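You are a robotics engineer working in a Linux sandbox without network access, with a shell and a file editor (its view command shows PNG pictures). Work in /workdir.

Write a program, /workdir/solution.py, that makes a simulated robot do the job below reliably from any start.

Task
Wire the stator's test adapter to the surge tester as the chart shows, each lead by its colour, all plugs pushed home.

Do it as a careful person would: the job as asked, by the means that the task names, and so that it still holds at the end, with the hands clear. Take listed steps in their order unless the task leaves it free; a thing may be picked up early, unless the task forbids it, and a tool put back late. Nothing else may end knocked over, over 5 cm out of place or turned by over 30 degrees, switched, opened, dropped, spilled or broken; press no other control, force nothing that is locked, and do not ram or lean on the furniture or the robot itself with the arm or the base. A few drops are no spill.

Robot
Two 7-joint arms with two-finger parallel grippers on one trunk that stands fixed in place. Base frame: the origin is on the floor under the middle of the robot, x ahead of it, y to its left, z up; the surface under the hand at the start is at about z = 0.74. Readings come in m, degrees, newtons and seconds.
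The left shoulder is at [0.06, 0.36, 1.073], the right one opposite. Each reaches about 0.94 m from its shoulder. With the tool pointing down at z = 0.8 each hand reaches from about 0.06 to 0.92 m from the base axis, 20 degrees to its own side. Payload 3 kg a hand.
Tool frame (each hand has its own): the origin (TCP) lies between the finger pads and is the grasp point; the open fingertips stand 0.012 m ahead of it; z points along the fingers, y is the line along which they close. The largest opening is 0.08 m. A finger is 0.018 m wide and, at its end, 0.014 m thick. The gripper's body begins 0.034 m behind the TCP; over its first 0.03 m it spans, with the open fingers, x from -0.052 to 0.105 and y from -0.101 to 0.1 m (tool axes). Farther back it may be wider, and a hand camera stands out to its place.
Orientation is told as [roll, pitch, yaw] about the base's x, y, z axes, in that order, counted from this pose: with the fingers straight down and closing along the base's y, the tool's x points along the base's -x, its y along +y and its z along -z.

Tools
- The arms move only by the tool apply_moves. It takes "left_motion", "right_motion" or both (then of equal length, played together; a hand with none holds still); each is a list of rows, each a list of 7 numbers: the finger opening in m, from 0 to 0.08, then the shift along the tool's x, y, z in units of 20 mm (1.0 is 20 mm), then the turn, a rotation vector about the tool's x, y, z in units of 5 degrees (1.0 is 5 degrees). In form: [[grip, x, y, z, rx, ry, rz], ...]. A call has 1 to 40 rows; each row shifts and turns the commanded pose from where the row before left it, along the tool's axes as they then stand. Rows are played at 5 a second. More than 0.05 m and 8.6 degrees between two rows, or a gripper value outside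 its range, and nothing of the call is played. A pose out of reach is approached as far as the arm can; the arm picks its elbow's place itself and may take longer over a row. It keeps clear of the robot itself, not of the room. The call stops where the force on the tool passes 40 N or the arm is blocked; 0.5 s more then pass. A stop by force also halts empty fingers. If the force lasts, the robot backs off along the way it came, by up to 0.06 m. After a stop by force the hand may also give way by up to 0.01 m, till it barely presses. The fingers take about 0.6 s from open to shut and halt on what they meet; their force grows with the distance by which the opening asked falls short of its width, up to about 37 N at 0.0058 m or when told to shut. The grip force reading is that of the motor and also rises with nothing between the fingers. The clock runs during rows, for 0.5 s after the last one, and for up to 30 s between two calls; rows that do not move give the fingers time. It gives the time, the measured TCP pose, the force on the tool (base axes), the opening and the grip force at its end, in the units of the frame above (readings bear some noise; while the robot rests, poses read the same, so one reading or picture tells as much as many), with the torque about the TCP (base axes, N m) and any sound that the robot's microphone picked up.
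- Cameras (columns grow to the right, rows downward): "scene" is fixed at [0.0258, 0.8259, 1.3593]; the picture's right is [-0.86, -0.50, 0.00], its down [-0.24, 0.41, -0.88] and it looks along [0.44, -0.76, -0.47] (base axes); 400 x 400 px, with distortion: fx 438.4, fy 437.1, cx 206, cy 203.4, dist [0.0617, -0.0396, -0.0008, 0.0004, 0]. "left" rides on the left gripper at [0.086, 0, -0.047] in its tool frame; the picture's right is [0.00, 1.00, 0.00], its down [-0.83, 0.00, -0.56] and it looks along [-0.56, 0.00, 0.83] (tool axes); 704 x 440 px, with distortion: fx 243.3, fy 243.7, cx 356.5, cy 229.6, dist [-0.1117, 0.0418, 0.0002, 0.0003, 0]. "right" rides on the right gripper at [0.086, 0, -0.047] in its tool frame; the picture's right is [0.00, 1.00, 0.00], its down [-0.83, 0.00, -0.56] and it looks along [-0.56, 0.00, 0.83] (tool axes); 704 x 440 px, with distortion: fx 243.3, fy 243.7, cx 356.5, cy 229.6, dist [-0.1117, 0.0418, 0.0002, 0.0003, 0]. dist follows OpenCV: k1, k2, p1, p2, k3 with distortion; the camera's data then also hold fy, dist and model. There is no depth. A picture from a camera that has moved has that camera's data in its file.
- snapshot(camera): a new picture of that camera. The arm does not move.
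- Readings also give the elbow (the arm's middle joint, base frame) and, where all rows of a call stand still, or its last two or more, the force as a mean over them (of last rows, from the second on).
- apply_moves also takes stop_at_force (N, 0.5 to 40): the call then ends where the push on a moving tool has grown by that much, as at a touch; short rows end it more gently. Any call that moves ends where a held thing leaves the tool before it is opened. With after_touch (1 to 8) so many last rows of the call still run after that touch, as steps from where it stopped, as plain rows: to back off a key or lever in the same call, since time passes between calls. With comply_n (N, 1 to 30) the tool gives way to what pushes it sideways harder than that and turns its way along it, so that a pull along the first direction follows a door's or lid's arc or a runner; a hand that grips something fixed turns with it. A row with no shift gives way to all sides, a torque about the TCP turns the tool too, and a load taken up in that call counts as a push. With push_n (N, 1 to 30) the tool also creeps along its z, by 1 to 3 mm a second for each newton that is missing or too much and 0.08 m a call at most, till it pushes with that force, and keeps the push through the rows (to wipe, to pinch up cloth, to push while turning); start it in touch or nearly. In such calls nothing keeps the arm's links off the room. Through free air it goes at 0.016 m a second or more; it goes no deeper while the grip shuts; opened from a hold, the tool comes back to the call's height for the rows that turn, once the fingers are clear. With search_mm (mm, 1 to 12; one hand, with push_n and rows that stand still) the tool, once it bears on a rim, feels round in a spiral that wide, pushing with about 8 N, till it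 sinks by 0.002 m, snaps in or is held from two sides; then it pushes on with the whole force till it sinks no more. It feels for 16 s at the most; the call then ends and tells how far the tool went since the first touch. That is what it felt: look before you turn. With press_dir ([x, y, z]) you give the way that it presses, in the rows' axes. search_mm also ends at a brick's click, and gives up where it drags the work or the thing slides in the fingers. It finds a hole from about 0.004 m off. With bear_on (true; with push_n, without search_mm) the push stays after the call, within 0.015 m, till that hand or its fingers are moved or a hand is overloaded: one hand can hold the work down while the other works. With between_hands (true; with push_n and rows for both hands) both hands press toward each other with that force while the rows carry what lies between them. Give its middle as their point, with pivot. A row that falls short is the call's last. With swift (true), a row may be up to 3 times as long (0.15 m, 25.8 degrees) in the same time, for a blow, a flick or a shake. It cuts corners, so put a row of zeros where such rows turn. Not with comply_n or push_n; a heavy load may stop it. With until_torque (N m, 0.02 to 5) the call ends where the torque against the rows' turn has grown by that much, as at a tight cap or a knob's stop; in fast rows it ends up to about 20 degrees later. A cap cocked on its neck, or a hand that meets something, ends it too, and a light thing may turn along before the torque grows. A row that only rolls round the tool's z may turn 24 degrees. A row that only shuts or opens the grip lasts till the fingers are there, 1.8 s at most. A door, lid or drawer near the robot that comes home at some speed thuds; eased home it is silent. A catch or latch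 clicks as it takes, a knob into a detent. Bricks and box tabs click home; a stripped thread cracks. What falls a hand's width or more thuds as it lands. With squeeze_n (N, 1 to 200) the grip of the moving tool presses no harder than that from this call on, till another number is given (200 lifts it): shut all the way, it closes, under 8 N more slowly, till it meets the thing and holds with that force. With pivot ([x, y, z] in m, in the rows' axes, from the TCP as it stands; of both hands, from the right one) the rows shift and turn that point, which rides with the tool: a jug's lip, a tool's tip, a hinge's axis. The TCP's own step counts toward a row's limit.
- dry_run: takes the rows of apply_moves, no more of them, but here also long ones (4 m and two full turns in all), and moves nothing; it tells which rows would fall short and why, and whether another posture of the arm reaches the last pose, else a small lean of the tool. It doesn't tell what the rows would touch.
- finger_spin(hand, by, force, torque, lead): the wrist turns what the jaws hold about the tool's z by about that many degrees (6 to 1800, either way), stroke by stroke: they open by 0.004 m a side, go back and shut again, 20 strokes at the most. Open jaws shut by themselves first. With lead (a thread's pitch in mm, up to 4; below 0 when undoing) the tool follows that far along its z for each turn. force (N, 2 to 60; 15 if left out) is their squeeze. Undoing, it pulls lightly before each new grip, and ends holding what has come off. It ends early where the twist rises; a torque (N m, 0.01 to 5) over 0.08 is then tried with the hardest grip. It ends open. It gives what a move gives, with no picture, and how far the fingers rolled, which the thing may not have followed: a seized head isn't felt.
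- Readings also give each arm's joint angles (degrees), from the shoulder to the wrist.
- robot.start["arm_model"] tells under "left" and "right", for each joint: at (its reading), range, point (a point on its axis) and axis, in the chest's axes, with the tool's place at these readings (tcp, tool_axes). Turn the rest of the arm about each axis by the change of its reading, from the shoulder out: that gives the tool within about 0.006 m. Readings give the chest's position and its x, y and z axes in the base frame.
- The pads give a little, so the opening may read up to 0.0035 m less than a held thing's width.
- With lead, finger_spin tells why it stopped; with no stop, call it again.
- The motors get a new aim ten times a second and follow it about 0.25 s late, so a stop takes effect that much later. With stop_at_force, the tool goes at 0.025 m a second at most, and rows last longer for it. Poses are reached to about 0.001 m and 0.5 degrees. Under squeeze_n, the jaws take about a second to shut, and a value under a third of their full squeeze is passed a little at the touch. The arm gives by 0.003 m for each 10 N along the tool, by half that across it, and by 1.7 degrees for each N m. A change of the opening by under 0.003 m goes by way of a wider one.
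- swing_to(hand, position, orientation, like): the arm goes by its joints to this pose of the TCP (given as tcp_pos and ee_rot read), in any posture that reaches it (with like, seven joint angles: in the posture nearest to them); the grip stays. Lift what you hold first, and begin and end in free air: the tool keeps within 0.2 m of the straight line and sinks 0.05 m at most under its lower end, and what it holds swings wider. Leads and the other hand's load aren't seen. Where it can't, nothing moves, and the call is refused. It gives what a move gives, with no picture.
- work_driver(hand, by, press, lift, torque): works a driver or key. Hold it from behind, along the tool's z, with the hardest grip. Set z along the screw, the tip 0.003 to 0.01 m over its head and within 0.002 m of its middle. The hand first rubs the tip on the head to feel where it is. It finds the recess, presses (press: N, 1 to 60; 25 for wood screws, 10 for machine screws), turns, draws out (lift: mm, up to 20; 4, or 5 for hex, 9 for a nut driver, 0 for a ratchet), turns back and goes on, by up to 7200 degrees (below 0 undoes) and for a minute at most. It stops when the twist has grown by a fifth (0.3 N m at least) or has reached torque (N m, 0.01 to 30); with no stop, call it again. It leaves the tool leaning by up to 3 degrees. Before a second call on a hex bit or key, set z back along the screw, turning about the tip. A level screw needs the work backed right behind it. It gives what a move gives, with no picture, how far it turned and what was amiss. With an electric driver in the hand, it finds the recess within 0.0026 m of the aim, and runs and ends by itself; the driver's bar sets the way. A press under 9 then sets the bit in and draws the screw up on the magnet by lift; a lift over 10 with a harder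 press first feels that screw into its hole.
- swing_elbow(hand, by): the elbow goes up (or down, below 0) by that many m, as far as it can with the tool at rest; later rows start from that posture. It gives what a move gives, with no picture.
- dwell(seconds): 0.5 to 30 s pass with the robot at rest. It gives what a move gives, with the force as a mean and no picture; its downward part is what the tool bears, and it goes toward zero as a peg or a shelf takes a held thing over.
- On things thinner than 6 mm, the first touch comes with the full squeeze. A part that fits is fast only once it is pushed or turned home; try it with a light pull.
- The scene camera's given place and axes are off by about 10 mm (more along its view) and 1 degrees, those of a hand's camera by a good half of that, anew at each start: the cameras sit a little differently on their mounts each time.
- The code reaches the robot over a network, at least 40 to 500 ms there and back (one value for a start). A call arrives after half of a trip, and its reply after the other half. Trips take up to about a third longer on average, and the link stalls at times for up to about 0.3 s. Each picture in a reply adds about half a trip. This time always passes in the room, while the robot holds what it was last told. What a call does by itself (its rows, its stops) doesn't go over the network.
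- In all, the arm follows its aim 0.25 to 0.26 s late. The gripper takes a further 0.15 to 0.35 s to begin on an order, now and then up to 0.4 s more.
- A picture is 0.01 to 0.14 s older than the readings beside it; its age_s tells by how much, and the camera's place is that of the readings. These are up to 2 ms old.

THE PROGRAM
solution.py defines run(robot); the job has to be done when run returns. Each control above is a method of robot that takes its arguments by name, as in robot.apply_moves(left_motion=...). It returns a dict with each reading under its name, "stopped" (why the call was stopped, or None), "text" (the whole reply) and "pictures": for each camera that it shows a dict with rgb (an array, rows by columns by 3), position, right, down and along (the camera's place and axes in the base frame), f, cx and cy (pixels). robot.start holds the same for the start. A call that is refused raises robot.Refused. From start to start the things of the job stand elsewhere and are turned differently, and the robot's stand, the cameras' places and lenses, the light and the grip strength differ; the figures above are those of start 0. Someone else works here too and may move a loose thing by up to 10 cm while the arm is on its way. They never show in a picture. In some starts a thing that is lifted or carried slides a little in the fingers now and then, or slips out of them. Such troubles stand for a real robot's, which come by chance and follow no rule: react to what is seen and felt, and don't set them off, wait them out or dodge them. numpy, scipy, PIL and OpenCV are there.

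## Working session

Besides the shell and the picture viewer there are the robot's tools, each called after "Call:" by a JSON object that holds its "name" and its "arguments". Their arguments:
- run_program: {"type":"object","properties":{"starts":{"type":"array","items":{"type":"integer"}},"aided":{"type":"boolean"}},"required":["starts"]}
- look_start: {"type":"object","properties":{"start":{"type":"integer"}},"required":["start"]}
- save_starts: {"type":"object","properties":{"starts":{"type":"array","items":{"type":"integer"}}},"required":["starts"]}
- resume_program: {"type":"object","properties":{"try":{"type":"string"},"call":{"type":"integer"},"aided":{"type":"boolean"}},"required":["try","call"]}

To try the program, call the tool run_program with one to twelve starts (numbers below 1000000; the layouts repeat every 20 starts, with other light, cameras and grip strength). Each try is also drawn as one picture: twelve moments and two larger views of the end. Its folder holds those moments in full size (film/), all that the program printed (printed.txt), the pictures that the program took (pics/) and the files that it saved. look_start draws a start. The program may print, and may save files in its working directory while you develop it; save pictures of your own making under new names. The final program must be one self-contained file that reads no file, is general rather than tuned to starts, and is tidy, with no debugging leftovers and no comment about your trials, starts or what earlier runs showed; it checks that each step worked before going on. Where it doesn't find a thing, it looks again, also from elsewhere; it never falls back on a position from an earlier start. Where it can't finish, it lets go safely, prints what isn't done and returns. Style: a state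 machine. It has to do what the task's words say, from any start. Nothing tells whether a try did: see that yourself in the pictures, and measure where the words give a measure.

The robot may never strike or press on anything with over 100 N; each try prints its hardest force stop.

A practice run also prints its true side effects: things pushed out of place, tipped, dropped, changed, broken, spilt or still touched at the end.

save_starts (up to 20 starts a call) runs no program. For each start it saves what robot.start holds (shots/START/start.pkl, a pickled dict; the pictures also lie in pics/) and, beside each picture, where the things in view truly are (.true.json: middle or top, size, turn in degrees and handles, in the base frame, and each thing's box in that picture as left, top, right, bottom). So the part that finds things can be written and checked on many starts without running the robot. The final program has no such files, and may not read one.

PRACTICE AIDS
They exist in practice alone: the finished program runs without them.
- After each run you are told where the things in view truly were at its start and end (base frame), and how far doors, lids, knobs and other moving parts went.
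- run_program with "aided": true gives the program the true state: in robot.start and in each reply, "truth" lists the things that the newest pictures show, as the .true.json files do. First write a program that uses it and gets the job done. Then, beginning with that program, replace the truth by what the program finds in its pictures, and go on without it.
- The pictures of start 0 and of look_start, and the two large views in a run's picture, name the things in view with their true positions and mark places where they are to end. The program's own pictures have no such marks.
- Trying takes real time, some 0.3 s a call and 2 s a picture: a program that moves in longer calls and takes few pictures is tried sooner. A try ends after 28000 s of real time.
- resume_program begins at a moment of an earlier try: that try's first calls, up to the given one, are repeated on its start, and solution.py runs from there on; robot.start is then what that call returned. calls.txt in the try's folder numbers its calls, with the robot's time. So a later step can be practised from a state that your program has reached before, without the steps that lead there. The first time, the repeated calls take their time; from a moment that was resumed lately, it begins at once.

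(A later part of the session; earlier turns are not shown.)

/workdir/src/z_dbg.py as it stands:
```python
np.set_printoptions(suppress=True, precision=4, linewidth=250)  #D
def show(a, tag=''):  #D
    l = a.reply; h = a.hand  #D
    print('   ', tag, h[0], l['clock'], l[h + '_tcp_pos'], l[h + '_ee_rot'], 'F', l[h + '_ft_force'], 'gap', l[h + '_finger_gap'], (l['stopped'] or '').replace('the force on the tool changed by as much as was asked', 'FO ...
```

Call:
{"name": "run_program", "arguments": {"starts": [21,24,30,31]}}

```text
start 21: the program ran to its end; ended at 514 s after 238 calls; force stops 0; side effects: none; picture: runs/011_start21/film.png
truly, at the start (base frame, m): red test lead middle [0.62, -0.121, 0.743]; red plug middle [0.623, 0.183, 0.746], turned 101.0 degrees; red plug middle [0.661, -0.42, 0.746], turned 151.0 degrees; yellow test lead middle [0.537, 0.011, 0.743]; yellow plug middle [0.531, 0.314, 0.746], turned 119.0 degrees; yellow plug middle [0.575, -0.289, 0.746], turned 88.0 degrees; blue test lead middle [0.547, -0.098, 0.743]; blue plug middle [0.544, 0.204, 0.746], turned -43.0 degrees; blue plug middle [0.545, -0.4, 0.746], turned -143.0 degrees; green test lead middle [0.473, -0.009, 0.742]; green plug middle [0.498, 0.347, 0.746], turned -133.0 degrees; green plug middle [0.443, -0.365, 0.746], turned -160.0 degrees; wiring chart middle [0.786, 0.416, 0.873], turned -93.0 degrees
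truly, at the end (base frame, m): red test lead middle [0.485, -0.004, 0.758]; red plug middle [0.622, 0.16, 0.79], turned 68.0 degrees; red plug middle [0.622, -0.125, 0.79], turned 122.0 degrees; yellow test lead middle [0.473, -0.038, 0.76]; yellow plug middle [0.622, 0.115, 0.79], turned 7.0 degrees; yellow plug middle [0.622, -0.17, 0.79], turned 112.0 degrees; blue test lead middle [0.475, -0.067, 0.762]; blue plug middle [0.622, 0.07, 0.79], turned 83.0 degrees; blue plug middle [0.622, -0.215, 0.79], turned 176.0 degrees; green test lead middle [0.487, -0.049, 0.759]; green plug middle [0.622, 0.205, 0.79], turned -19.0 degrees; green plug middle [0.622, -0.305, 0.79], turned 158.0 degrees

start 24: the program ran to its end; ended at 498 s after 229 calls; force stops 0; side effects: none; picture: runs/011_start24/film.png
truly, at the start (base frame, m): red test lead middle [0.501, -0.252, 0.743]; red plug middle [0.471, 0.047, 0.746], turned -32.0 degrees; red plug middle [0.524, -0.551, 0.746], turned -13.0 degrees; yellow test lead middle [0.509, -0.304, 0.743]; yellow plug middle [0.526, -0.003, 0.746], turned 135.0 degrees; yellow plug middle [0.487, -0.605, 0.746], turned -147.0 degrees; blue test lead middle [0.425, -0.228, 0.743]; blue plug middle [0.371, 0.071, 0.746], turned 171.0 degrees; blue plug middle [0.479, -0.525, 0.746], turned 171.0 degrees; green test lead middle [0.412, -0.229, 0.742]; green plug middle [0.439, 0.124, 0.746], turned -79.0 degrees; green plug middle [0.375, -0.583, 0.746], turned -139.0 degrees
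truly, at the end (base frame, m): red test lead middle [0.453, -0.183, 0.76]; red plug middle [0.572, 0.01, 0.79], turned 41.0 degrees; red plug middle [0.572, -0.275, 0.79], turned 103.0 degrees; yellow test lead middle [0.434, -0.202, 0.758]; yellow plug middle [0.572, -0.035, 0.79], turned 58.0 degrees; yellow plug middle [0.572, -0.32, 0.79], turned -138.0 degrees; blue test lead middle [0.427, -0.209, 0.76]; blue plug middle [0.572, -0.08, 0.79], turned -39.0 degrees; blue plug middle [0.572, -0.365, 0.79], turned 107.0 degrees; green test lead middle [0.436, -0.201, 0.759]; green plug middle [0.572, 0.055, 0.79], turned 56.0 degrees; green plug middle [0.572, -0.455, 0.79], turned -141.0 degrees

start 30: the program ran to its end; ended at 834 s after 358 calls; force stops 0; side effects: none; picture: runs/011_start30/film.png
truly, at the start (base frame, m): red test lead middle [0.642, -0.149, 0.743]; red plug middle [0.673, 0.149, 0.746], turned 178.0 degrees; red plug middle [0.611, -0.446, 0.746], turned -86.0 degrees; yellow test lead middle [0.606, -0.006, 0.743]; yellow plug middle [0.571, 0.29, 0.746], turned -66.0 degrees; yellow plug middle [0.631, -0.3, 0.747], turned -91.0 degrees; blue test lead middle [0.505, -0.198, 0.743]; blue plug middle [0.434, 0.096, 0.746], turned -49.0 degrees; blue plug middle [0.547, -0.499, 0.746], turned 111.0 degrees; green test lead middle [0.483, -0.137, 0.742]; green plug middle [0.465, 0.218, 0.746], turned -111.0 degrees; green plug middle [0.502, -0.492, 0.746], turned 171.0 degrees
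truly, at the end (base frame, m): red test lead middle [0.527, -0.041, 0.76]; red plug middle [0.672, 0.11, 0.79], turned 27.0 degrees; red plug middle [0.672, -0.175, 0.79], turned 102.0 degrees; yellow test lead middle [0.53, -0.055, 0.758]; yellow plug middle [0.672, 0.065, 0.79], turned -3.0 degrees; yellow plug middle [0.672, -0.22, 0.79], turned 122.0 degrees; blue test lead middle [0.532, -0.155, 0.763]; blue plug middle [0.672, 0.02, 0.79], turned 62.0 degrees; blue plug middle [0.665, -0.265, 0.789], turned -143.0 degrees; green test lead middle [0.536, -0.095, 0.761]; green plug middle [0.672, 0.155, 0.79], turned 50.0 degrees; green plug middle [0.672, -0.355, 0.79], turned 101.0 degrees

start 31: the program ran to its end; ended at 731 s after 327 calls; force stops 0; side effects: none; picture: runs/011_start31/film.png
truly, at the start (base frame, m): red test lead middle [0.52, -0.114, 0.743]; red plug middle [0.56, 0.184, 0.746], turned -97.0 degrees; red plug middle [0.459, -0.407, 0.746], turned -130.0 degrees; yellow test lead middle [0.479, -0.05, 0.743]; yellow plug middle [0.389, 0.235, 0.746], turned 0.0 degrees; yellow plug middle [0.518, -0.339, 0.746], turned -16.0 degrees; blue test lead middle [0.367, -0.107, 0.743]; blue plug middle [0.318, 0.19, 0.746], turned 138.0 degrees; blue plug middle [0.419, -0.405, 0.746], turned -91.0 degrees; green test lead middle [0.435, -0.064, 0.743]; green plug middle [0.443, 0.292, 0.746], turned 176.0 degrees; green plug middle [0.382, -0.417, 0.746], turned 175.0 degrees; wiring chart middle [0.673, 0.405, 0.873], turned -66.0 degrees
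truly, at the end (base frame, m): red test lead middle [0.435, -0.103, 0.751]; red plug middle [0.572, 0.11, 0.79], turned -60.0 degrees; red plug middle [0.433, -0.395, 0.746], turned -138.0 degrees; yellow test lead middle [0.425, -0.074, 0.759]; yellow plug middle [0.572, 0.065, 0.79], turned 22.0 degrees; yellow plug middle [0.572, -0.22, 0.79], turned 106.0 degrees; blue test lead middle [0.415, -0.139, 0.753]; blue plug middle [0.572, 0.02, 0.79], turned 33.0 degrees; blue plug middle [0.419, -0.409, 0.746], turned -2.0 degrees; green test lead middle [0.437, -0.099, 0.758]; green plug middle [0.572, 0.155, 0.789], turned 22.0 degrees; green plug middle [0.572, -0.355, 0.79], turned 157.0 degrees
```

```bash
cd /workdir; cat > dev/log.sh <<'E'
#!/bin/bash
grep -v '^$' /workdir/runs/$1/printed.txt | grep -v "^CAL\|^WIRING\|^{'" | cut -c1-${2:-210}
E
chmod +x dev/log.sh; dev/log.sh 011_start30 | grep -v '^    close\|^    shut r\|^    shut l\|^    carried\|^    down' | cut -c1-190
```

```text
SURVEY 1 68.8 g(0.502 -0.505 -88 0.02) y(0.570 0.302 96 0.02) g(0.464 0.230 96 0.02) r(0.674 0.159 85 0.02) r(0.609 -0.459 -98 0.02) b(0.548 -0.512 -84 0.02) b(0.430 0.108 107 0.02) y(0.631 
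    rt:0.69/0/0 ra:0.72/0/1 yt:0.77/0/0 bt:0.82/0/1 ba:0.88/0/3 ya:0.93/53/0 gt:1.32/0/1 ga:1.34/0/3
SWEEP right red tester [ 0.663  -0.054   0.7568] [ 0.5143 -0.0539  0.7557]
    swept r 89.5 [0.5191, -0.0545, 0.7579] [0.4, -15.5, -0.3] F [-1.2, 0.4, 2.5] gap 0.0 stopped in row 31 (right hand): FORCE 
SURVEY 2 99.0 r(0.615 -0.448 -90 0.01) g(0.464 0.230 96 0.01) r(0.640 0.112 34 0.01) g(0.502 -0.505 -88 0.02) y(0.572 0.300 86 0.02) b(0.430 0.108 107 0.02) b(0.548 -0.512 -84 0.02) y(0.610 
    rt:0.72/0/1 ra:0.76/0/0 yt:0.81/0/1 bt:0.82/0/1 ba:0.88/0/3 ya:0.99/64/0 gt:1.32/0/1 ga:1.34/0/3
SWEEP right red adapter [ 0.623  -0.369   0.7567] [ 0.5139 -0.3689  0.7557]
    swept r 118.8 [0.5137, -0.369, 0.7551] [-0.2, -15.3, -0.1] F [-0.1, -0.8, 0.8] gap 0.0  
SURVEY 3 127.1 y(0.538 -0.312 -95 0.01) y(0.572 0.300 86 0.02) r(0.641 0.116 35 0.02) r(0.526 -0.460 -96 0.02) g(0.464 0.230 96 0.02) g(0.502 -0.506 -86 0.02) b(0.430 0.108 107 0.02) b(0.536
    rt:0.77/0/0 bt:0.82/0/1 yt:0.83/0/1 ya:0.93/38/3 ra:1.03/52/3 ba:1.08/48/3 gt:1.32/0/1 ga:1.52/44/3
SWEEP right red tester [0.5928 0.068  0.7567] [0.5144 0.0681 0.7557]
    swept r 145.6 [0.5151, 0.0669, 0.7561] [-0.1, -14.9, 0.2] F [0.7, -0.4, -0.7] gap 0.0  
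SURVEY 4 155.7 y(0.538 -0.312 -95 0.01) y(0.575 0.302 72 0.02) g(0.502 -0.506 -86 0.02) g(0.464 0.231 95 0.02) r(0.525 -0.460 -97 0.02) r(0.551 0.158 70 0.02) b(0.430 0.108 107 0.03) b(0.536
    bt:0.82/0/1 yt:0.84/0/1 ya:0.94/39/3 rt:1.04/59/1 ra:1.05/55/3 ba:1.07/47/3 gt:1.33/0/1 ga:1.52/44/3
PICK right blue tester 28
    pushed short 14.6 r 185.6 [0.6424, 0.0203, 0.8003] [0.3, -28.0, -0.4] F [-2.5, -0.8, 1.0] gap 0.0121 stopped in row 9 (right hand): FORCE 
    searched short 0.6 r 198.5 [0.6564, 0.0193, 0.801] [-0.6, -27.2, 0.4] F [-2.1, 0.6, -1.7] gap 0.0121 stopped in row 5 (right hand): it sank and bears again, or is held from two sides ['t
SURVEY 5 211.9 y(0.538 -0.312 -95 0.01) y(0.575 0.302 72 0.01) g(0.464 0.231 96 0.02) g(0.502 -0.506 -86 0.02) r(0.525 -0.460 -97 0.02) r(0.551 0.158 70 0.02) b(0.524 -0.504 -81 0.02)
    yt:0.84/0/1 ya:0.92/34/3 ba:0.93/89/3 rt:1.03/58/1 ra:1.07/63/3 gt:1.33/0/1 ga:1.59/80/3
PICK left yellow tester 28
    pushed short 1.0 l 243.3 [0.6555, 0.0651, 0.7977] [0.0, -27.7, 0.1] F [-3.2, 1.6, 0.0] gap 0.012 stopped in row 22 (left hand): FORCE ['heard: snap']
SURVEY 6 251.1 y(0.538 -0.312 -92 0.01) g(0.465 0.231 92 0.01) r(0.551 0.158 72 0.02) g(0.502 -0.505 -85 0.02) r(0.526 -0.460 -96 0.02) b(0.524 -0.504 -81 0.03)
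    ya:0.78/36/3 rt:0.83/8/1 ba:0.93/92/3 ra:1.07/63/3 gt:1.34/0/1 ga:1.60/83/3
PICK right yellow adapter 20
    touched r 270.1 [0.5394, -0.2847, 0.7583] [0.0, -20.1, -92.9] F [-0.7, -0.3, 1.1] gap 0.0227 stopped in row 12 (right hand): FORCE 
    pushed short -1.4 r 287.0 [0.6573, -0.2199, 0.8019] [-0.1, -20.1, 0.0] F [-0.4, 0.8, 2.8] gap 0.0121 stopped in row 22 (right hand): FORCE ['heard: snap']
SURVEY 7 299.4 g(0.465 0.231 90 0.01) r(0.551 0.160 72 0.02) g(0.502 -0.506 -85 0.02) r(0.526 -0.460 -97 0.02) b(0.523 -0.505 -81 0.03)
    rt:0.80/0/1 ba:0.93/92/3 ra:1.07/63/3 gt:1.34/0/1 ga:1.60/82/3
PICK left red tester 28
    touched l 313.5 [0.5418, 0.1319, 0.755] [0.1, -28.1, 72.6] F [-0.2, 0.1, 0.0] gap 0.0228 stopped in row 13 (left hand): FORCE 
    pushed short 2.9 l 329.2 [0.6541, 0.11, 0.7992] [0.0, -27.9, 0.3] F [-1.4, 2.3, -0.7] gap 0.0123 stopped in row 19 (left hand): FORCE ['heard: snap']
SURVEY 8 336.7 g(0.465 0.231 88 0.01) r(0.531 -0.418 -86 0.02) g(0.502 -0.505 -85 0.02) b(0.524 -0.504 -81 0.03)
    ra:0.80/33/3 ba:0.93/87/3 gt:1.34/0/1 ga:1.60/81/3
PICK right red adapter 20
TROUBLE no way down to the plug
SURVEY 9 365.8 g(0.465 0.232 88 0.02) g(0.502 -0.506 -85 0.02) r(0.531 -0.418 -86 0.02) b(0.524 -0.505 -81 0.02)
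    ba:0.93/87/3 ra:0.94/32/3 gt:1.34/0/1 ga:1.60/81/3
PICK right blue adapter 20
TROUBLE no way down to the plug
SURVEY 10 389.2 g(0.465 0.231 88 0.02) g(0.502 -0.506 -85 0.02) r(0.531 -0.418 -86 0.02) b(0.524 -0.504 -81 0.03)
    ra:0.93/29/3 ba:1.08/87/3 gt:1.34/0/1 ga:1.60/81/3
PICK right red adapter 20
    touched r 404.6 [0.5285, -0.3885, 0.7586] [0.5, -20.1, -86.4] F [0.0, 0.3, 0.6] gap 0.023 stopped in row 12 (right hand): FORCE 
    pushed short 1.1 r 421.7 [0.6557, -0.1752, 0.8031] [0.0, -19.5, -0.1] F [-0.6, 0.9, -0.5] gap 0.0119 stopped in row 20 (right hand): FORCE ['heard: snap']
SURVEY 11 434.6 g(0.465 0.231 88 0.02) g(0.502 -0.506 -85 0.02) b(0.523 -0.503 -81 0.02)
    ba:1.08/85/3 gt:1.34/0/1 ga:1.60/82/3
PICK right blue adapter 20
    touched r 448.3 [0.5187, -0.4751, 0.7673] [0.2, -19.8, -81.5] F [-0.1, -0.1, 0.0] gap 0.0231 stopped in row 5 (right hand): FORCE 
TROUBLE something lies under the fingers
SURVEY 12 459.4 g(0.465 0.231 88 0.02) g(0.502 -0.505 -85 0.02) b(0.524 -0.502 -81 0.02)
    ba:1.23/85/3 gt:1.34/0/1 ga:1.60/84/3
PICK right blue adapter 20
    touched r 475.1 [0.519, -0.4745, 0.7671] [0.1, -20.1, -81.0] F [-0.7, -0.2, -0.1] gap 0.0229 stopped in row 7 (right hand): FORCE 
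TROUBLE something lies under the fingers
SURVEY 13 486.4 g(0.465 0.232 87 0.02) g(0.502 -0.506 -85 0.02) b(0.523 -0.503 -81 0.02)
    gt:1.34/0/1 ba:1.38/84/3 ga:1.60/82/3
PICK left green tester 28
    pushed short 1.6 l 517.1 [0.6551, 0.1546, 0.799] [-0.2, -27.8, -0.1] F [-1.6, -1.6, 0.1] gap 0.012 stopped in row 20 (left hand): FORCE ['heard: snap']
SURVEY 14 524.6 g(0.498 -0.446 -80 0.02) b(0.524 -0.502 -81 0.02)
    ba:1.14/0/3 ga:1.25/31/3
PICK right blue adapter 20
TROUBLE no way down to the plug
SURVEY 15 552.9 g(0.497 -0.447 -80 0.02) b(0.523 -0.502 -81 0.02)
    ga:1.25/31/3 ba:1.29/0/3
PICK right green adapter 20
    touched r 567.8 [0.491, -0.418, 0.7581] [0.1, -19.9, -80.4] F [-1.3, 0.3, 1.4] gap 0.0229 stopped in row 13 (right hand): FORCE 
    pushed short -0.2 r 584.8 [0.656, -0.3549, 0.802] [0.0, -19.7, 0.0] F [-1.0, 0.5, -0.3] gap 0.0121 stopped in row 23 (right hand): FORCE ['heard: snap']
SURVEY 16 596.5 b(0.524 -0.502 -76 0.02)
    ba:1.29/0/3
PICK right blue adapter 20
    pushed short 12.6 r 625.2 [0.6428, -0.2656, 0.7988] [0.0, -20.3, 0.1] F [-2.3, 0.2, 0.5] gap 0.0119 stopped in row 10 (right hand): FORCE 
    searched short 5.1 r 633.4 [0.6503, -0.265, 0.796] [-0.3, -19.7, 0.1] F [0.3, -0.2, -0.4] gap 0.0119 stopped in row 5 (right hand): it sank and bears again, or is held from two sides ['t
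TROUBLE the plug did not go home
SURVEY 17 650.5 b(0.633 -0.264 13 0.03)
    ba:1.61/98/3
PICK right blue adapter 20
    pushed short 12.7 r 676.2 [0.6449, -0.2644, 0.7994] [0.3, -19.6, -0.3] F [-2.2, -0.9, 0.4] gap 0.0122 stopped in row 11 (right hand): FORCE 
    searched short 5.4 r 684.3 [0.6522, -0.266, 0.8027] [0.5, -19.5, 0.4] F [-0.8, 0.9, -1.2] gap 0.0122 stopped in row 5 (right hand): it sank and bears again, or is held from two sides ['t
TROUBLE the plug did not go home
SURVEY 18 700.3 b(0.632 -0.261 18 0.03)
    ba:1.76/91/3
PICK right blue adapter 20
    pushed short 12.2 r 725.2 [0.6451, -0.2642, 0.7987] [-0.2, -19.8, 0.2] F [-1.7, 0.1, 1.0] gap 0.012 stopped in row 12 (right hand): FORCE 
    searched short 5.2 r 732.6 [0.6521, -0.2649, 0.8025] [-0.3, -19.0, -0.2] F [-0.7, 0.2, 0.0] gap 0.012 stopped in row 5 (right hand): it sank and bears again, or is held from two sides ['
TROUBLE the plug did not go home
SURVEY 19 750.0 b(0.631 -0.260 16 0.04)
    ba:1.91/102/3
PICK right blue adapter 20
    pushed short 4.1 r 775.5 [0.6529, -0.2651, 0.8007] [0.0, -20.4, -0.1] F [-2.4, -1.1, 2.5] gap 0.0125 stopped in row 18 (right hand): FORCE 
    searched short 3.4 r 793.9 [0.6536, -0.2643, 0.7982] [3.2, -17.0, -1.9] F [-7.1, -1.9, -1.8] gap 0.0125  ['the right tool went since the first touch: [0.0005, 0.0004, -0.0023]']
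SURVEY 20 806.5
      fit red tester 0.019 0.00018310966703018565 [ 0.0001  0.0003 -0.7359]
      fit red tester 0.019 0.0001854054916682838 [ 0.0001  0.0003 -0.7647]
OUT End(colour='red', kind='tester') 0.00018310966703018565
      fit yellow tester 0.019 0.000438367970377549 [-0.      0.0003 -3.0364]
      fit yellow tester 0.019 0.0004528943534858904 [-0.      0.0002 -3.0131]
OUT End(colour='yellow', kind='tester') 0.000438367970377549
      fit blue tester 0.017 9.819596684712509e-06 [ 0.0001  0.0006 -1.473 ]
      fit blue tester 0.017 7.451030022490035e-05 [ 0.0001  0.0007 -2.0204]
OUT End(colour='blue', kind='tester') 9.819596684712509e-06
      fit green tester 0.029 5.7709342177056945e-05 [0.0003 0.0001 2.0835]
      fit green tester 0.029 6.155218203150042e-05 [0.0003 0.0001 2.1175]
OUT End(colour='green', kind='tester') 5.7709342177056945e-05
      fit red adapter 0.024 -0.0004359150533632928 [ -0.0001  -0.0001 -10.6061]
      fit red adapter 0.024 -0.0004471404043690456 [ -0.0001  -0.0001 -10.4171]
OUT End(colour='red', kind='adapter') -0.0004359150533632928
      fit yellow adapter 0.044 0.00018246833604612287 [-0.0002  0.0004  2.7429]
      fit yellow adapter 0.044 0.00025317480366233557 [-0.0002  0.0005  1.9852]
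OUT End(colour='yellow', kind='adapter') 0.00018246833604612287
      fit blue adapter 0.029 0.005844818940754343 [ 0.0005 -0.0005 -4.6631]
      fit blue adapter 0.029 0.005840185195907569 [ 0.0005 -0.0005 -4.6866]
OUT End(colour='blue', kind='adapter') 0.005844818940754343
      fit green adapter 0.044 -0.00042109202916609497 [-0.0002  0.     10.1747]
      fit green adapter 0.044 -0.0003570014052457684 [-0.0002  0.0001  5.5417]
OUT End(colour='green', kind='adapter') -0.0003570014052457684
open []
```

```bash
cd /workdir && cat build.sh && wc -l src/* && cat src/a_head.py
```

```text
#!/bin/bash
cd /workdir
if [ "$1" = final ]; then cat src/[a-f]_*.py | grep -v '#D$' > solution.py; else cat src/[a-f]_*.py src/z_dbg.py > solution.py; fi
python3 -c "import ast;ast.parse(open('solution.py').read())"
  169 src/a_head.py
  237 src/b_view.py
  141 src/c_plug.py
  192 src/d_arm.py
   84 src/e_plan.py
  358 src/f_job.py
    4 src/z_dbg.py
 1185 total
"""Wires the stator's test adapter to the surge tester as the wiring chart shows.

The job is a state machine (class Wiring). It finds the two rows of sockets, calibrates the hand
cameras on them and reads the chart. Then it looks over the bench, draws leads away from the
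instruments where the hand has no room, and plugs in one plug after the other. Lengths are in
metres, angles in degrees and places in the base frame unless said otherwise.
"""
import itertools
from collections import Counter, namedtuple
from functools import cached_property

import cv2
import numpy as np
from scipy.optimize import least_squares
from scipy.spatial.transform import Rotation

UP = np.array([0.0, 0.0, 1.0])
DOWN = np.diag([-1.0, 1.0, -1.0])           # tool axes with the fingers straight down
CAMERA = np.array([0.086, 0.0, -0.047])     # the hand camera in the tool frame
USUAL_BENCH = 0.74                          # until the sockets tell the height
SOCKET_HEIGHT, SOCKET_PITCH = 0.05, 0.045
PLUG_HALF, PLUG_BODY, PLUG_PIN = 0.0065, 0.03, 0.014
LEAD_COLOURS = {"red": (358, 0.1, 0.58), "yellow": (48, 0.15, 0.64),    # hue, faintest and full saturation
                "green": (146, 0.06, 0.44), "blue": (225, 0.16, 0.61)}
INSTRUMENTS = ("tester", "adapter")


# ---------------------------------------------------------------- geometry

Pose = namedtuple("Pose", "p R")


def unit(v):
    return v / np.linalg.norm(v, axis=-1, keepdims=True)


def heading(yaw):
    return np.array([np.cos(np.radians(yaw)), np.sin(np.radians(yaw)), 0.0])


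def yaw_of(v):
    return float(np.degrees(np.arctan2(v[1], v[0])))


def wrapped(angle):
    return (angle + 180) % 360 - 180


def at_height(point, z):
    return np.array([point[0], point[1], z])


def grid(origin, right, down, columns, rows):
    return origin + np.asarray(columns)[None, :, None] * right + np.asarray(rows)[:, None, None] * down


def axes_of(rpy):
    return Rotation.from_euler("xyz", rpy, degrees=True).as_matrix() @ DOWN


def aimed(position, yaw, tilt, roll=0.0):
    """Hand pose with the fingers tilted from straight down toward the yaw, the camera behind them."""
    return Pose(np.array(position, float), axes_of([roll, -tilt, yaw]))


def watching(target, distance, yaw, tilt, roll=0.0):
    """Hand pose whose camera has the target ahead of it, well clear of the fingers."""
    axes = axes_of([roll, -tilt, yaw])
    dip = np.radians(52 - tilt)
    return Pose(target - distance * (np.cos(dip) * heading(yaw) - np.sin(dip) * UP) - axes @ CAMERA, axes)


def shifted(pose, shift):
    return Pose(pose.p + shift, pose.R)


def between(poses, stride, turn):
    """Poses along straight lines through the given ones, without the first."""
    out = []
    for a, b in zip(poses, poses[1:]):
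        spin = Rotation.from_matrix(b.R @ a.R.T).as_rotvec()
        count = int(np.ceil(max(np.linalg.norm(b.p - a.p) / stride, np.degrees(np.linalg.norm(spin)) / turn, 1e-6)))
        out += [Pose(a.p + (b.p - a.p) * t, Rotation.from_rotvec(spin * t).as_matrix() @ a.R)
                for t in np.arange(1, count + 1) / count]
    return out


def box_skin(low, high, spacing=0.016):
    """Points on the surface of a box."""
    ticks = [np.linspace(a, b, int(np.ceil((b - a) / spacing)) + 1) for a, b in zip(low, high)]
    points = np.stack(np.meshgrid(*ticks), axis=-1).reshape(-1, 3)
    return points[(np.isclose(points, low) | np.isclose(points, high)).any(axis=1)]


HAND_SKIN = np.vstack([                                         # all but the fingertips, in the tool frame
    box_skin([-0.021, -0.102, -0.05], [0.021, 0.102, -0.034]),
    box_skin([-0.028, -0.104, -0.13], [0.028, 0.104, -0.05]),
    box_skin([-0.052, -0.016, -0.085], [-0.028, 0.016, -0.048]),
    box_skin([0.072, -0.014, -0.08], [0.094, 0.014, -0.05]),
    box_skin([0.094, -0.014, -0.08], [0.106, 0.014, -0.06]),
    box_skin([-0.042, -0.045, -0.25], [0.042, 0.045, -0.105], 0.03),
    box_skin([-0.01, -0.035, -0.034], [0.01, 0.035, -0.015])])
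TIP_SKIN = box_skin([-0.009, -0.026, -0.015], [0.009, 0.026, 0.012])


class Block(namedtuple("Block", "centre axes half")):
    """A box that stands in the way."""

    def distance(self, points):
        out = abs((points - self.centre) @ self.axes) - self.half
        return np.linalg.norm(np.maximum(out, 0), axis=-1) + np.minimum(out.max(axis=-1), 0)

    def hides(self, eye, points):
        start, way = (eye - self.centre) @ self.axes, (points - eye) @ self.axes + 1e-12
        a, b = (-self.half - start) / way, (self.half - start) / way
        near, far = np.minimum(a, b).max(axis=-1), np.maximum(a, b).min(axis=-1)
        return (near < far) & (near < 1) & (far > 0)


class Panel:
    """The face of an instrument with its level row of five sockets; plugs go in along its yaw."""

    BOXES = {"tester": [(0.262, 0.0, 0.24, 0.162)],             # width, front, back, top
             "adapter": [(0.238, 0.0, 0.24, 0.087), (0.17, 0.04, 0.22, 0.2), (0.08, 0.022, 0.1, 0.19)]}

    def __init__(self, kind, centre, yaw):
        self.kind, self.centre, self.yaw = kind, np.array(centre, float), float(yaw)
        self.inward, self.right = heading(yaw), heading(yaw - 90)
        self.sockets = self.centre + SOCKET_PITCH * np.arange(-2, 3)[:, None] * self.right

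    def blocks(self):
        axes = np.column_stack([self.inward, self.right, UP])
        return [Block(self.centre + axes @ [(front + back) / 2, 0, top / 2 - SOCKET_HEIGHT], axes,
                      np.array([back - front, width, top]) / 2) for width, front, back, top in self.BOXES[self.kind]]


class Chart:
    """The sloping face of the wiring chart, with its four rows from the top down."""

    def __init__(self, foot, yaw, colours=()):
        self.colours = colours
        self.right, self.slope = heading(yaw - 90), 0.866 * UP + 0.5 * heading(yaw)
        self.rows = foot + (0.202 - 0.0513 * np.arange(4))[:, None] * self.slope
        self.bars = self.rows[:, None] + np.outer([-0.068, 0.068], self.right)
        behind = np.cross(self.slope, self.right)
        self.block = Block(foot + 0.153 * self.slope + 0.04 * behind,
                           np.column_stack([behind, self.right, self.slope]), np.array([0.042, 0.152, 0.156]))


class Scene:
    """The bench and what stands on it, as far as it is known."""

    def __init__(self, panels, chart=None):
        self.panels, self.chart = panels, chart
        self.bench = np.mean([panel.centre[2] - SOCKET_HEIGHT for panel in panels.values()] or [USUAL_BENCH])
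        self.blocks = [block for panel in panels.values() for block in panel.blocks()]
        if chart:
            self.blocks.append(chart.block)

    def clearance(self, points):
        return np.min([points[..., 2] - self.bench] + [block.distance(points) for block in self.blocks], axis=0)

    def room(self, poses):
        """How far the hand keeps from everything in these poses; its fingertips may reach the bench."""
        hand = np.vstack([pose.p + HAND_SKIN @ pose.R.T for pose in poses])
        tips = np.vstack([pose.p + TIP_SKIN @ pose.R.T for pose in poses])
        return min([self.clearance(hand).min()] + [block.distance(tips).min() for block in self.blocks])
```

```bash
cd /workdir && cat src/f_job.py
```

```text
# ---------------------------------------------------------------- the job

class Trouble(Exception):
    """A step did not work as it should."""


def require(done, trouble):
    if not done:
        raise Trouble(trouble)


class Wiring:
    """The state machine: each state is a method that does one step and returns the next state."""

    def __init__(self, robot):
        self.robot = robot
        self.left, self.right = self.arms = Arm(robot, "left"), Arm(robot, "right")
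        self.scene = Scene({})
        self.sightings = []
        self.wiring = {}            # End -> index of its socket
        self.seated = set()
        self.plugs, self.cables = [], {}
        self.setbacks = Counter()
        self.task = None
        self.surveys = 0

    # ---- helpers

    def park(self, arm):
        pose = aimed([0.36, 0.62 * arm.side, self.scene.bench + 0.38], 15 * arm.side, 0)
        return np.linalg.norm(arm.aim.p - pose.p) < 0.01 or arm.travel([pose], self.scene)

    def make_way_for(self, arm):
        require(self.park(self.left if arm is self.right else self.right), "the idle arm did not get out of the way")

    def look_from(self, arm, pose):
        """A picture from that pose, or None if the hand cannot get there."""
        ok = self.scene.room([pose]) > 0.02 and arm.travel([pose], self.scene)
        if not ok: print('   no view', arm.hand, pose.p)  #D
        return arm.look() if ok else None

    def seat(self, end, tilt):
        """The hand's pose with this end's plug home."""
        panel = self.scene.panels[end.kind]
        return holding(panel.sockets[self.wiring[end]], panel.yaw, tilt)

    def open_ends(self):
        return [end for end in self.wiring if end not in self.seated]

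    # ---- finding out what is where

    def find_instruments(self):
        for arm in self.arms:
            arm.jaws(0)
        self.make_way_for(self.left)
        panels = {}
        for x, y in itertools.product((0.42, 0.47, 0.36), (0.0, -0.17, 0.17, -0.32)):
            view = self.look_from(self.left, aimed([x, y, USUAL_BENCH + 0.23], 0, 22))
            panels = {**(find_panels(view) if view else {}), **panels}
            if len(panels) == 2:
                self.scene = Scene(panels)
                print({k: (p.centre, p.yaw) for k, p in panels.items()})  #D
                return self.find_chart
        return None

    def chart_views(self):
        """Pictures of the bench beside the instruments, from out of the chart's reach."""
        panel = self.scene.panels["tester"]
        for back, side, yaw in ((0.15, 0.29, 8), (0.22, 0.38, 0), (0.1, 0.22, 20), (0.26, 0.15, 20), (0.26, 0.0, 0), (0.26, -0.3, -30)):
            place = at_height(panel.centre - back * panel.inward - side * panel.right, self.scene.bench + 0.25)
            view = self.look_from(self.left, aimed(place, panel.yaw + yaw, 36))
            if view:
                yield view

    def find_chart(self):
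        for view in self.chart_views():
            chart = find_chart(view, self.scene.bench)
            if chart:
                self.scene, self.chart_view = Scene(self.scene.panels, chart), view
                return self.calibrate
        return None

    def calibrate(self):
        """Sees the sockets from several sides, which tells where they are and how the cameras sit."""
        stances = [(0, -30, 12, 0), (0, 0, 34, 0), (0, 30, 12, 0), (0, 0, 12, 22), (1, 0, 12, -22)]
        for distance in (0.24, 0.21, 0.28):
            for arm, kinds in ((self.left, INSTRUMENTS), (self.right, INSTRUMENTS[::-1])):
                self.make_way_for(arm)
                for which, yaw, tilt, roll in stances:
                    panel = self.scene.panels[kinds[which]]
                    view = self.look_from(arm, watching(panel.centre, distance, panel.yaw + yaw * arm.side, tilt,
                                                        roll * arm.side))
                    self.sightings += sight_sockets(arm.hand, view, self.scene) if view else []
            mounts, panels, doubt = adjust(self.sightings, self.scene.panels)
            print('CAL', [(s.hand[0], s.panel.kind[0], len(s.indices)) for s in self.sightings], mounts, {k: (p.centre, p.yaw) for k, p in panels.items()}, doubt)  #D
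            if doubt < 0.0012:
                self.scene = Scene(panels, self.scene.chart)
                for arm in self.arms:
                    arm.mount = mounts[arm.hand]
                for seen in self.sightings:
                    seen.view.set_mount(mounts[seen.hand])
                self.sightings = [seen._replace(panel=panels[seen.panel.kind]) for seen in self.sightings]
                return self.read_chart
        return None

    def read_chart(self):
        self.chart_view.set_mount(self.left.mount)
        for view in itertools.chain([self.chart_view], self.chart_views()):
            chart = find_chart(view, self.scene.bench)
            if chart:
                self.scene = Scene(self.scene.panels, chart)
                self.wiring.update({End(*end): index for end, index in read_wiring(view, chart, self.sightings).items()})
                print('WIRING', self.wiring)  #D
            if len({(end.kind, index) for end, index in self.wiring.items()}) == 2 * len(LEAD_COLOURS):
                return self.survey
            self.make_way_for(self.left)
        return None

    def survey(self):
        """Looks over the bench for the leads and their loose plugs."""
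        self.surveys += 1
        if self.surveys > 22:
            return None
        views = []
        for arm in sorted(self.arms, key=lambda arm: arm.aim.p[2]):
            panel = self.scene.panels["tester" if arm is self.left else "adapter"]
            place = panel.centre - 0.17 * panel.inward - 0.08 * arm.side * panel.right
            arm.opening = 0.0
            views.append(self.look_from(arm, aimed(at_height(place, self.scene.bench + 0.28), panel.yaw, -10)))
        self.take_in([view for view in views if view])
        print('SURVEY', self.surveys, self.left.reply['clock'], *[f'{p.colour[0]}({p.p[0]:.3f} {p.p[1]:.3f} {p.yaw:.0f} {p.doubt:.2f})' for p in self.plugs])  #D
        return self.choose

    def loose_plugs(self, view, colour, tint):
        """The plugs on the bench, without those that only seem to lie there while they stick in their sockets."""
        seats = np.array([self.seat(End(colour, kind), 0).p for kind in INSTRUMENTS]) - view.position
        return [plug for plug in find_plugs(view, colour, tint, self.scene.bench)
                if np.linalg.norm(np.cross(seats, unit(plug.p - GRIP_BACK * heading(plug.yaw) - view.position)),
                                  axis=1).min() > 0.02]

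    def take_in(self, views):
        plugs, covered = [], {colour: np.zeros(MAP.shape[:2], bool) for colour in LEAD_COLOURS}
        for view in views:
            for colour, tint in lead_maps(view, self.scene).items():
                plugs += self.loose_plugs(view, colour, tint)
                covered[colour] |= tint > 0.35
        self.plugs = distinct(plugs)
        self.cables = {colour: MAP[cells] for colour, cells in covered.items()}

    # ---- deciding

    def loose_ends(self):
        """Each open end with the loose plug that is to serve it."""
        pairs = []
        for colour in LEAD_COLOURS:
            ends = [end for end in self.open_ends() if end.colour == colour]
            plugs = [plug for plug in self.plugs if plug.colour == colour]
            count = min(len(ends), len(plugs))
            matchings = [list(zip(some_ends, some_plugs)) for some_ends in itertools.combinations(ends, count)
                         for some_plugs in itertools.permutations(plugs, count)]
            pairs += min(matchings, key=lambda matching: sum(
                np.sum((self.seat(end, 0).p - plug.p) ** 2) + plug.doubt for end, plug in matching))
        return pairs

    def crowding(self, plug):
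        """How much of other leads lies on the plug or where the fingers have to go."""
        others = np.vstack([cells for colour, cells in self.cables.items() if colour != plug.colour])
        return (count_within(others, plug.p, plug.yaw, -0.04, -0.012, 0.026)
                + 2 * count_within(others, plug.p, plug.yaw, -0.045, PLUG_PIN, 0.007))

    def urgency(self, pair):
        """Inner leads go first and the longest span last, so that cables do not come to lie over loose plugs."""
        end, plug = pair
        panel = self.scene.panels[end.kind]
        span = np.linalg.norm(np.subtract(*(self.seat(End(end.colour, kind), 0).p for kind in INSTRUMENTS)))
        depth = np.median((panel.centre - self.cables[end.colour]) @ panel.inward)
        begun = any(done.colour == end.colour for done in self.seated)
        outward = abs(plug.p[1] - np.mean([panel.centre[1] for panel in self.scene.panels.values()]))
        return (depth * (not begun) + 2 * span + 0.3 * outward + 0.004 * min(self.crowding(plug), 60)
                + 0.15 * self.setbacks[end])

    def fitting_tilts(self, end, plug):
        return [tilt for tilt in TILTS[end.kind] if self.scene.room([holding(plug.p, plug.yaw, tilt)]) > 0.007]

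    def way_of(self, pick):
        """All poses from above the plug until the hand has let go of it again, or None."""
        grasp = holding(pick.plug.p, pick.plug.yaw, pick.tilt)
        if pick.spot:
            last = [holding(*pick.spot, pick.tilt)]
        else:
            seat = self.seat(pick.end, pick.tilt)
            last = [shifted(seat, -STAND_OFF * self.scene.panels[pick.end.kind].inward), seat]
        carry = carry_way(grasp, last[0], self.scene)
        return carry and [raised(grasp, self.scene), grasp, *carry, *last[1:], withdrawn(last[-1])]

    def plan_pick(self, end, plug):
        best = 0, None
        for tilt in self.fitting_tilts(end, plug):
            pick = Pick(None, end, plug, tilt, None)
            way = self.way_of(pick)
            arm, ease = easiest(self.arms, way, self.scene) if way else (None, 0)
            if ease > best[0] + 5:
                best = ease, pick._replace(arm=arm)
            if ease > 25:
                break
        return best[1]

    def plan_clearing(self, end, plug):
        for way in sweep_ways(plug, self.cables, self.scene):
            arm, ease = easiest(self.arms, way, self.scene)
            if ease:
                return Sweep(arm, end, way)
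        return None

    def choose(self):
        if not self.open_ends():
            return self.inspect
        pairs = sorted(self.loose_ends(), key=self.urgency)
        print('   ', *[f'{e.colour[0]}{e.kind[0]}:{self.urgency((e, p)):.2f}/{self.crowding(p)}/{len(self.fitting_tilts(e, p))}' for e, p in pairs])  #D
        for end, plug in pairs:
            if not self.fitting_tilts(end, plug):
                self.task = self.plan_clearing(end, plug)
                if self.task:
                    return self.sweep
        for end, plug in pairs:
            self.task = self.plan_pick(end, plug)
            if self.task:
                return self.approach
        return None

    # ---- handling

    def sweep(self):
        arm, end, (above, start, stop, after) = self.task
        print('SWEEP', arm.hand, *end, start.p, stop.p)  #D
        self.make_way_for(arm)
        arm.opening = 0.0
        require(arm.travel(self.task.way, self.scene), "no way to the lead")
        require(arm.move(shifted(start, 0.02 * UP)), "no way down behind the lead")
        arm.move(start, stride=0.002, stop_at_force=3)
        show(arm, 'down')  #D
        arm.move(stop, stride=0.005, stop_at_force=8)
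        show(arm, 'swept')  #D
        require(arm.move(raised(arm.aim, self.scene)), "the hand did not come up from the lead")
        return self.survey

    def approach(self):
        """Goes above the plug and measures it from close by, since it may have been moved."""
        arm, end, plug = self.task[:3]
        print('PICK', arm.hand, *end, self.task.tilt)  #D
        self.make_way_for(arm)
        arm.opening = PICK_OPENING
        require(arm.travel(self.way_of(self.task), self.scene), "no way to the plug")
        view = arm.look()
        found = self.loose_plugs(view, plug.colour, lead_maps(view, self.scene)[plug.colour])
        print('    close', *[f'{p.colour[0]}({p.p[0]:.3f} {p.p[1]:.3f} {p.yaw:.0f} {p.doubt:.2f})' for p in found])  #D
        found = [near for near in found if np.linalg.norm(near.p - plug.p) < 0.02 and abs(wrapped(near.yaw - plug.yaw)) < 20]
        require(found, "the plug is no longer where it was")
        self.task = self.task._replace(plug=found[0])
        require(self.way_of(self.task) and self.scene.room(self.way_of(self.task)[1:2]) > 0.004, "no room at the plug")
        return self.grasp

    def holds_plug(self, arm):
        return 0.0095 < arm.gap() < 0.0145

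    def grasp(self):
        arm, end, plug, tilt, _ = self.task
        grasp = holding(plug.p, plug.yaw, tilt)
        require(arm.move(shifted(grasp, 0.017 * UP)), "no way down to the plug")
        if not arm.move(grasp, stride=0.0015, stop_at_force=3):
            show(arm, 'touched')  #D
            require(arm.aim.p[2] - grasp.p[2] < 0.005, "something lies under the fingers")
            arm.move(shifted(arm.aim, 0.001 * UP))
        arm.jaws(0)
        show(arm, 'shut')  #D
        if arm.gap() > 0.0145:
            arm.jaws(PICK_OPENING)
            arm.move(shifted(grasp, 0.0035 * UP))
            arm.jaws(0)
            show(arm, 'shut again')  #D
        require(self.holds_plug(arm), "the fingers did not close on the plug alone")
        self.high = arm.pose().p[2] - grasp.p[2]
        arm.look()  #D
        return self.carry

    def carry(self):
        arm = self.task.arm
        way = self.way_of(self.task)
        arrived = arm.move(*way[2:5], shifted(way[5], self.high * UP), stride=0.015, turn=5)
        show(arm, 'carried')  #D
        require(self.holds_plug(arm), "the plug slipped out of the fingers")
        require(arrived, "the plug was held up on its way")
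        arm.look()  #D
        return self.insert

    def insert(self):
        arm, end, _, tilt, _ = self.task
        inward = self.scene.panels[end.kind].inward
        seat = shifted(self.seat(end, tilt), self.high * UP)
        seat = shifted(seat, arm.aim.p - arm.pose().p)
        arm.move(shifted(seat, -0.019 * inward))
        arm.move(shifted(seat, 0.008 * inward), stride=0.0012, stop_at_force=15)
        show(arm, 'pushed short %.1f' % (1000 * (seat.p - arm.pose().p) @ inward))  #D
        if (seat.p - arm.pose().p) @ inward > 0.004:
            arm.move(shifted(arm.pose(), -0.002 * inward))
            arm.play(arm.still(5), push_n=16, search_mm=7, press_dir=(arm.aim.R.T @ inward).tolist())
            arm.aim = arm.pose()
            show(arm, 'searched short %.1f' % (1000 * (seat.p - arm.pose().p) @ inward))  #D
        require((seat.p - arm.pose().p) @ inward < 0.004, "the plug did not go home")
        self.seated.add(end)
        return self.release

    def release(self):
        arm = self.task.arm
        arm.move(arm.pose())
        arm.jaws(PICK_OPENING)
        require(arm.move(withdrawn(arm.aim), stride=0.015), "the hand did not come away from the plug")
        arm.look()  #D
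        return self.survey

    def inspect(self):
        """Looks down on both rows of sockets to see which plugs are in and home."""
        for arm, kind in zip(self.arms, INSTRUMENTS):
            panel = self.scene.panels[kind]
            self.make_way_for(arm)
            arm.opening = 0.0
            views = [self.look_from(arm, watching(panel.centre + side * panel.right, 0.23, panel.yaw, tilt))
                     for side, tilt in ((-0.06, -8), (0.06, 4))]
            for end, index in self.wiring.items():
                if end.kind == kind:
                    print('OUT', end, standing_out([view for view in views if view], end.colour, panel, index))  #D
        return None

    def recover(self):
        arm = self.task.arm
        self.setbacks[self.task.end] += 1
        if self.holds_plug(arm) and arm.opening == 0:
            back = shifted(arm.aim, -0.05 * self.scene.panels["tester"].inward)
            arm.move(back, stride=0.01)
            arm.move(Pose(at_height(back.p, self.scene.bench + tip_drop(self.task.tilt) + TIP_LIFT), back.R), stride=0.004, stop_at_force=3)
        arm.jaws(PICK_OPENING)
        arm.move(withdrawn(arm.aim))
        return self.survey


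def run(robot):
    job = Wiring(robot)
    state = job.find_instruments
    while state:
        try:
            state = state()
        except Trouble as trouble:
            print("TROUBLE", trouble)
            state = job.recover
    for arm in job.arms:
        job.park(arm)
    print("open", job.open_ends())
    print('\n' * 3000)  #D
```

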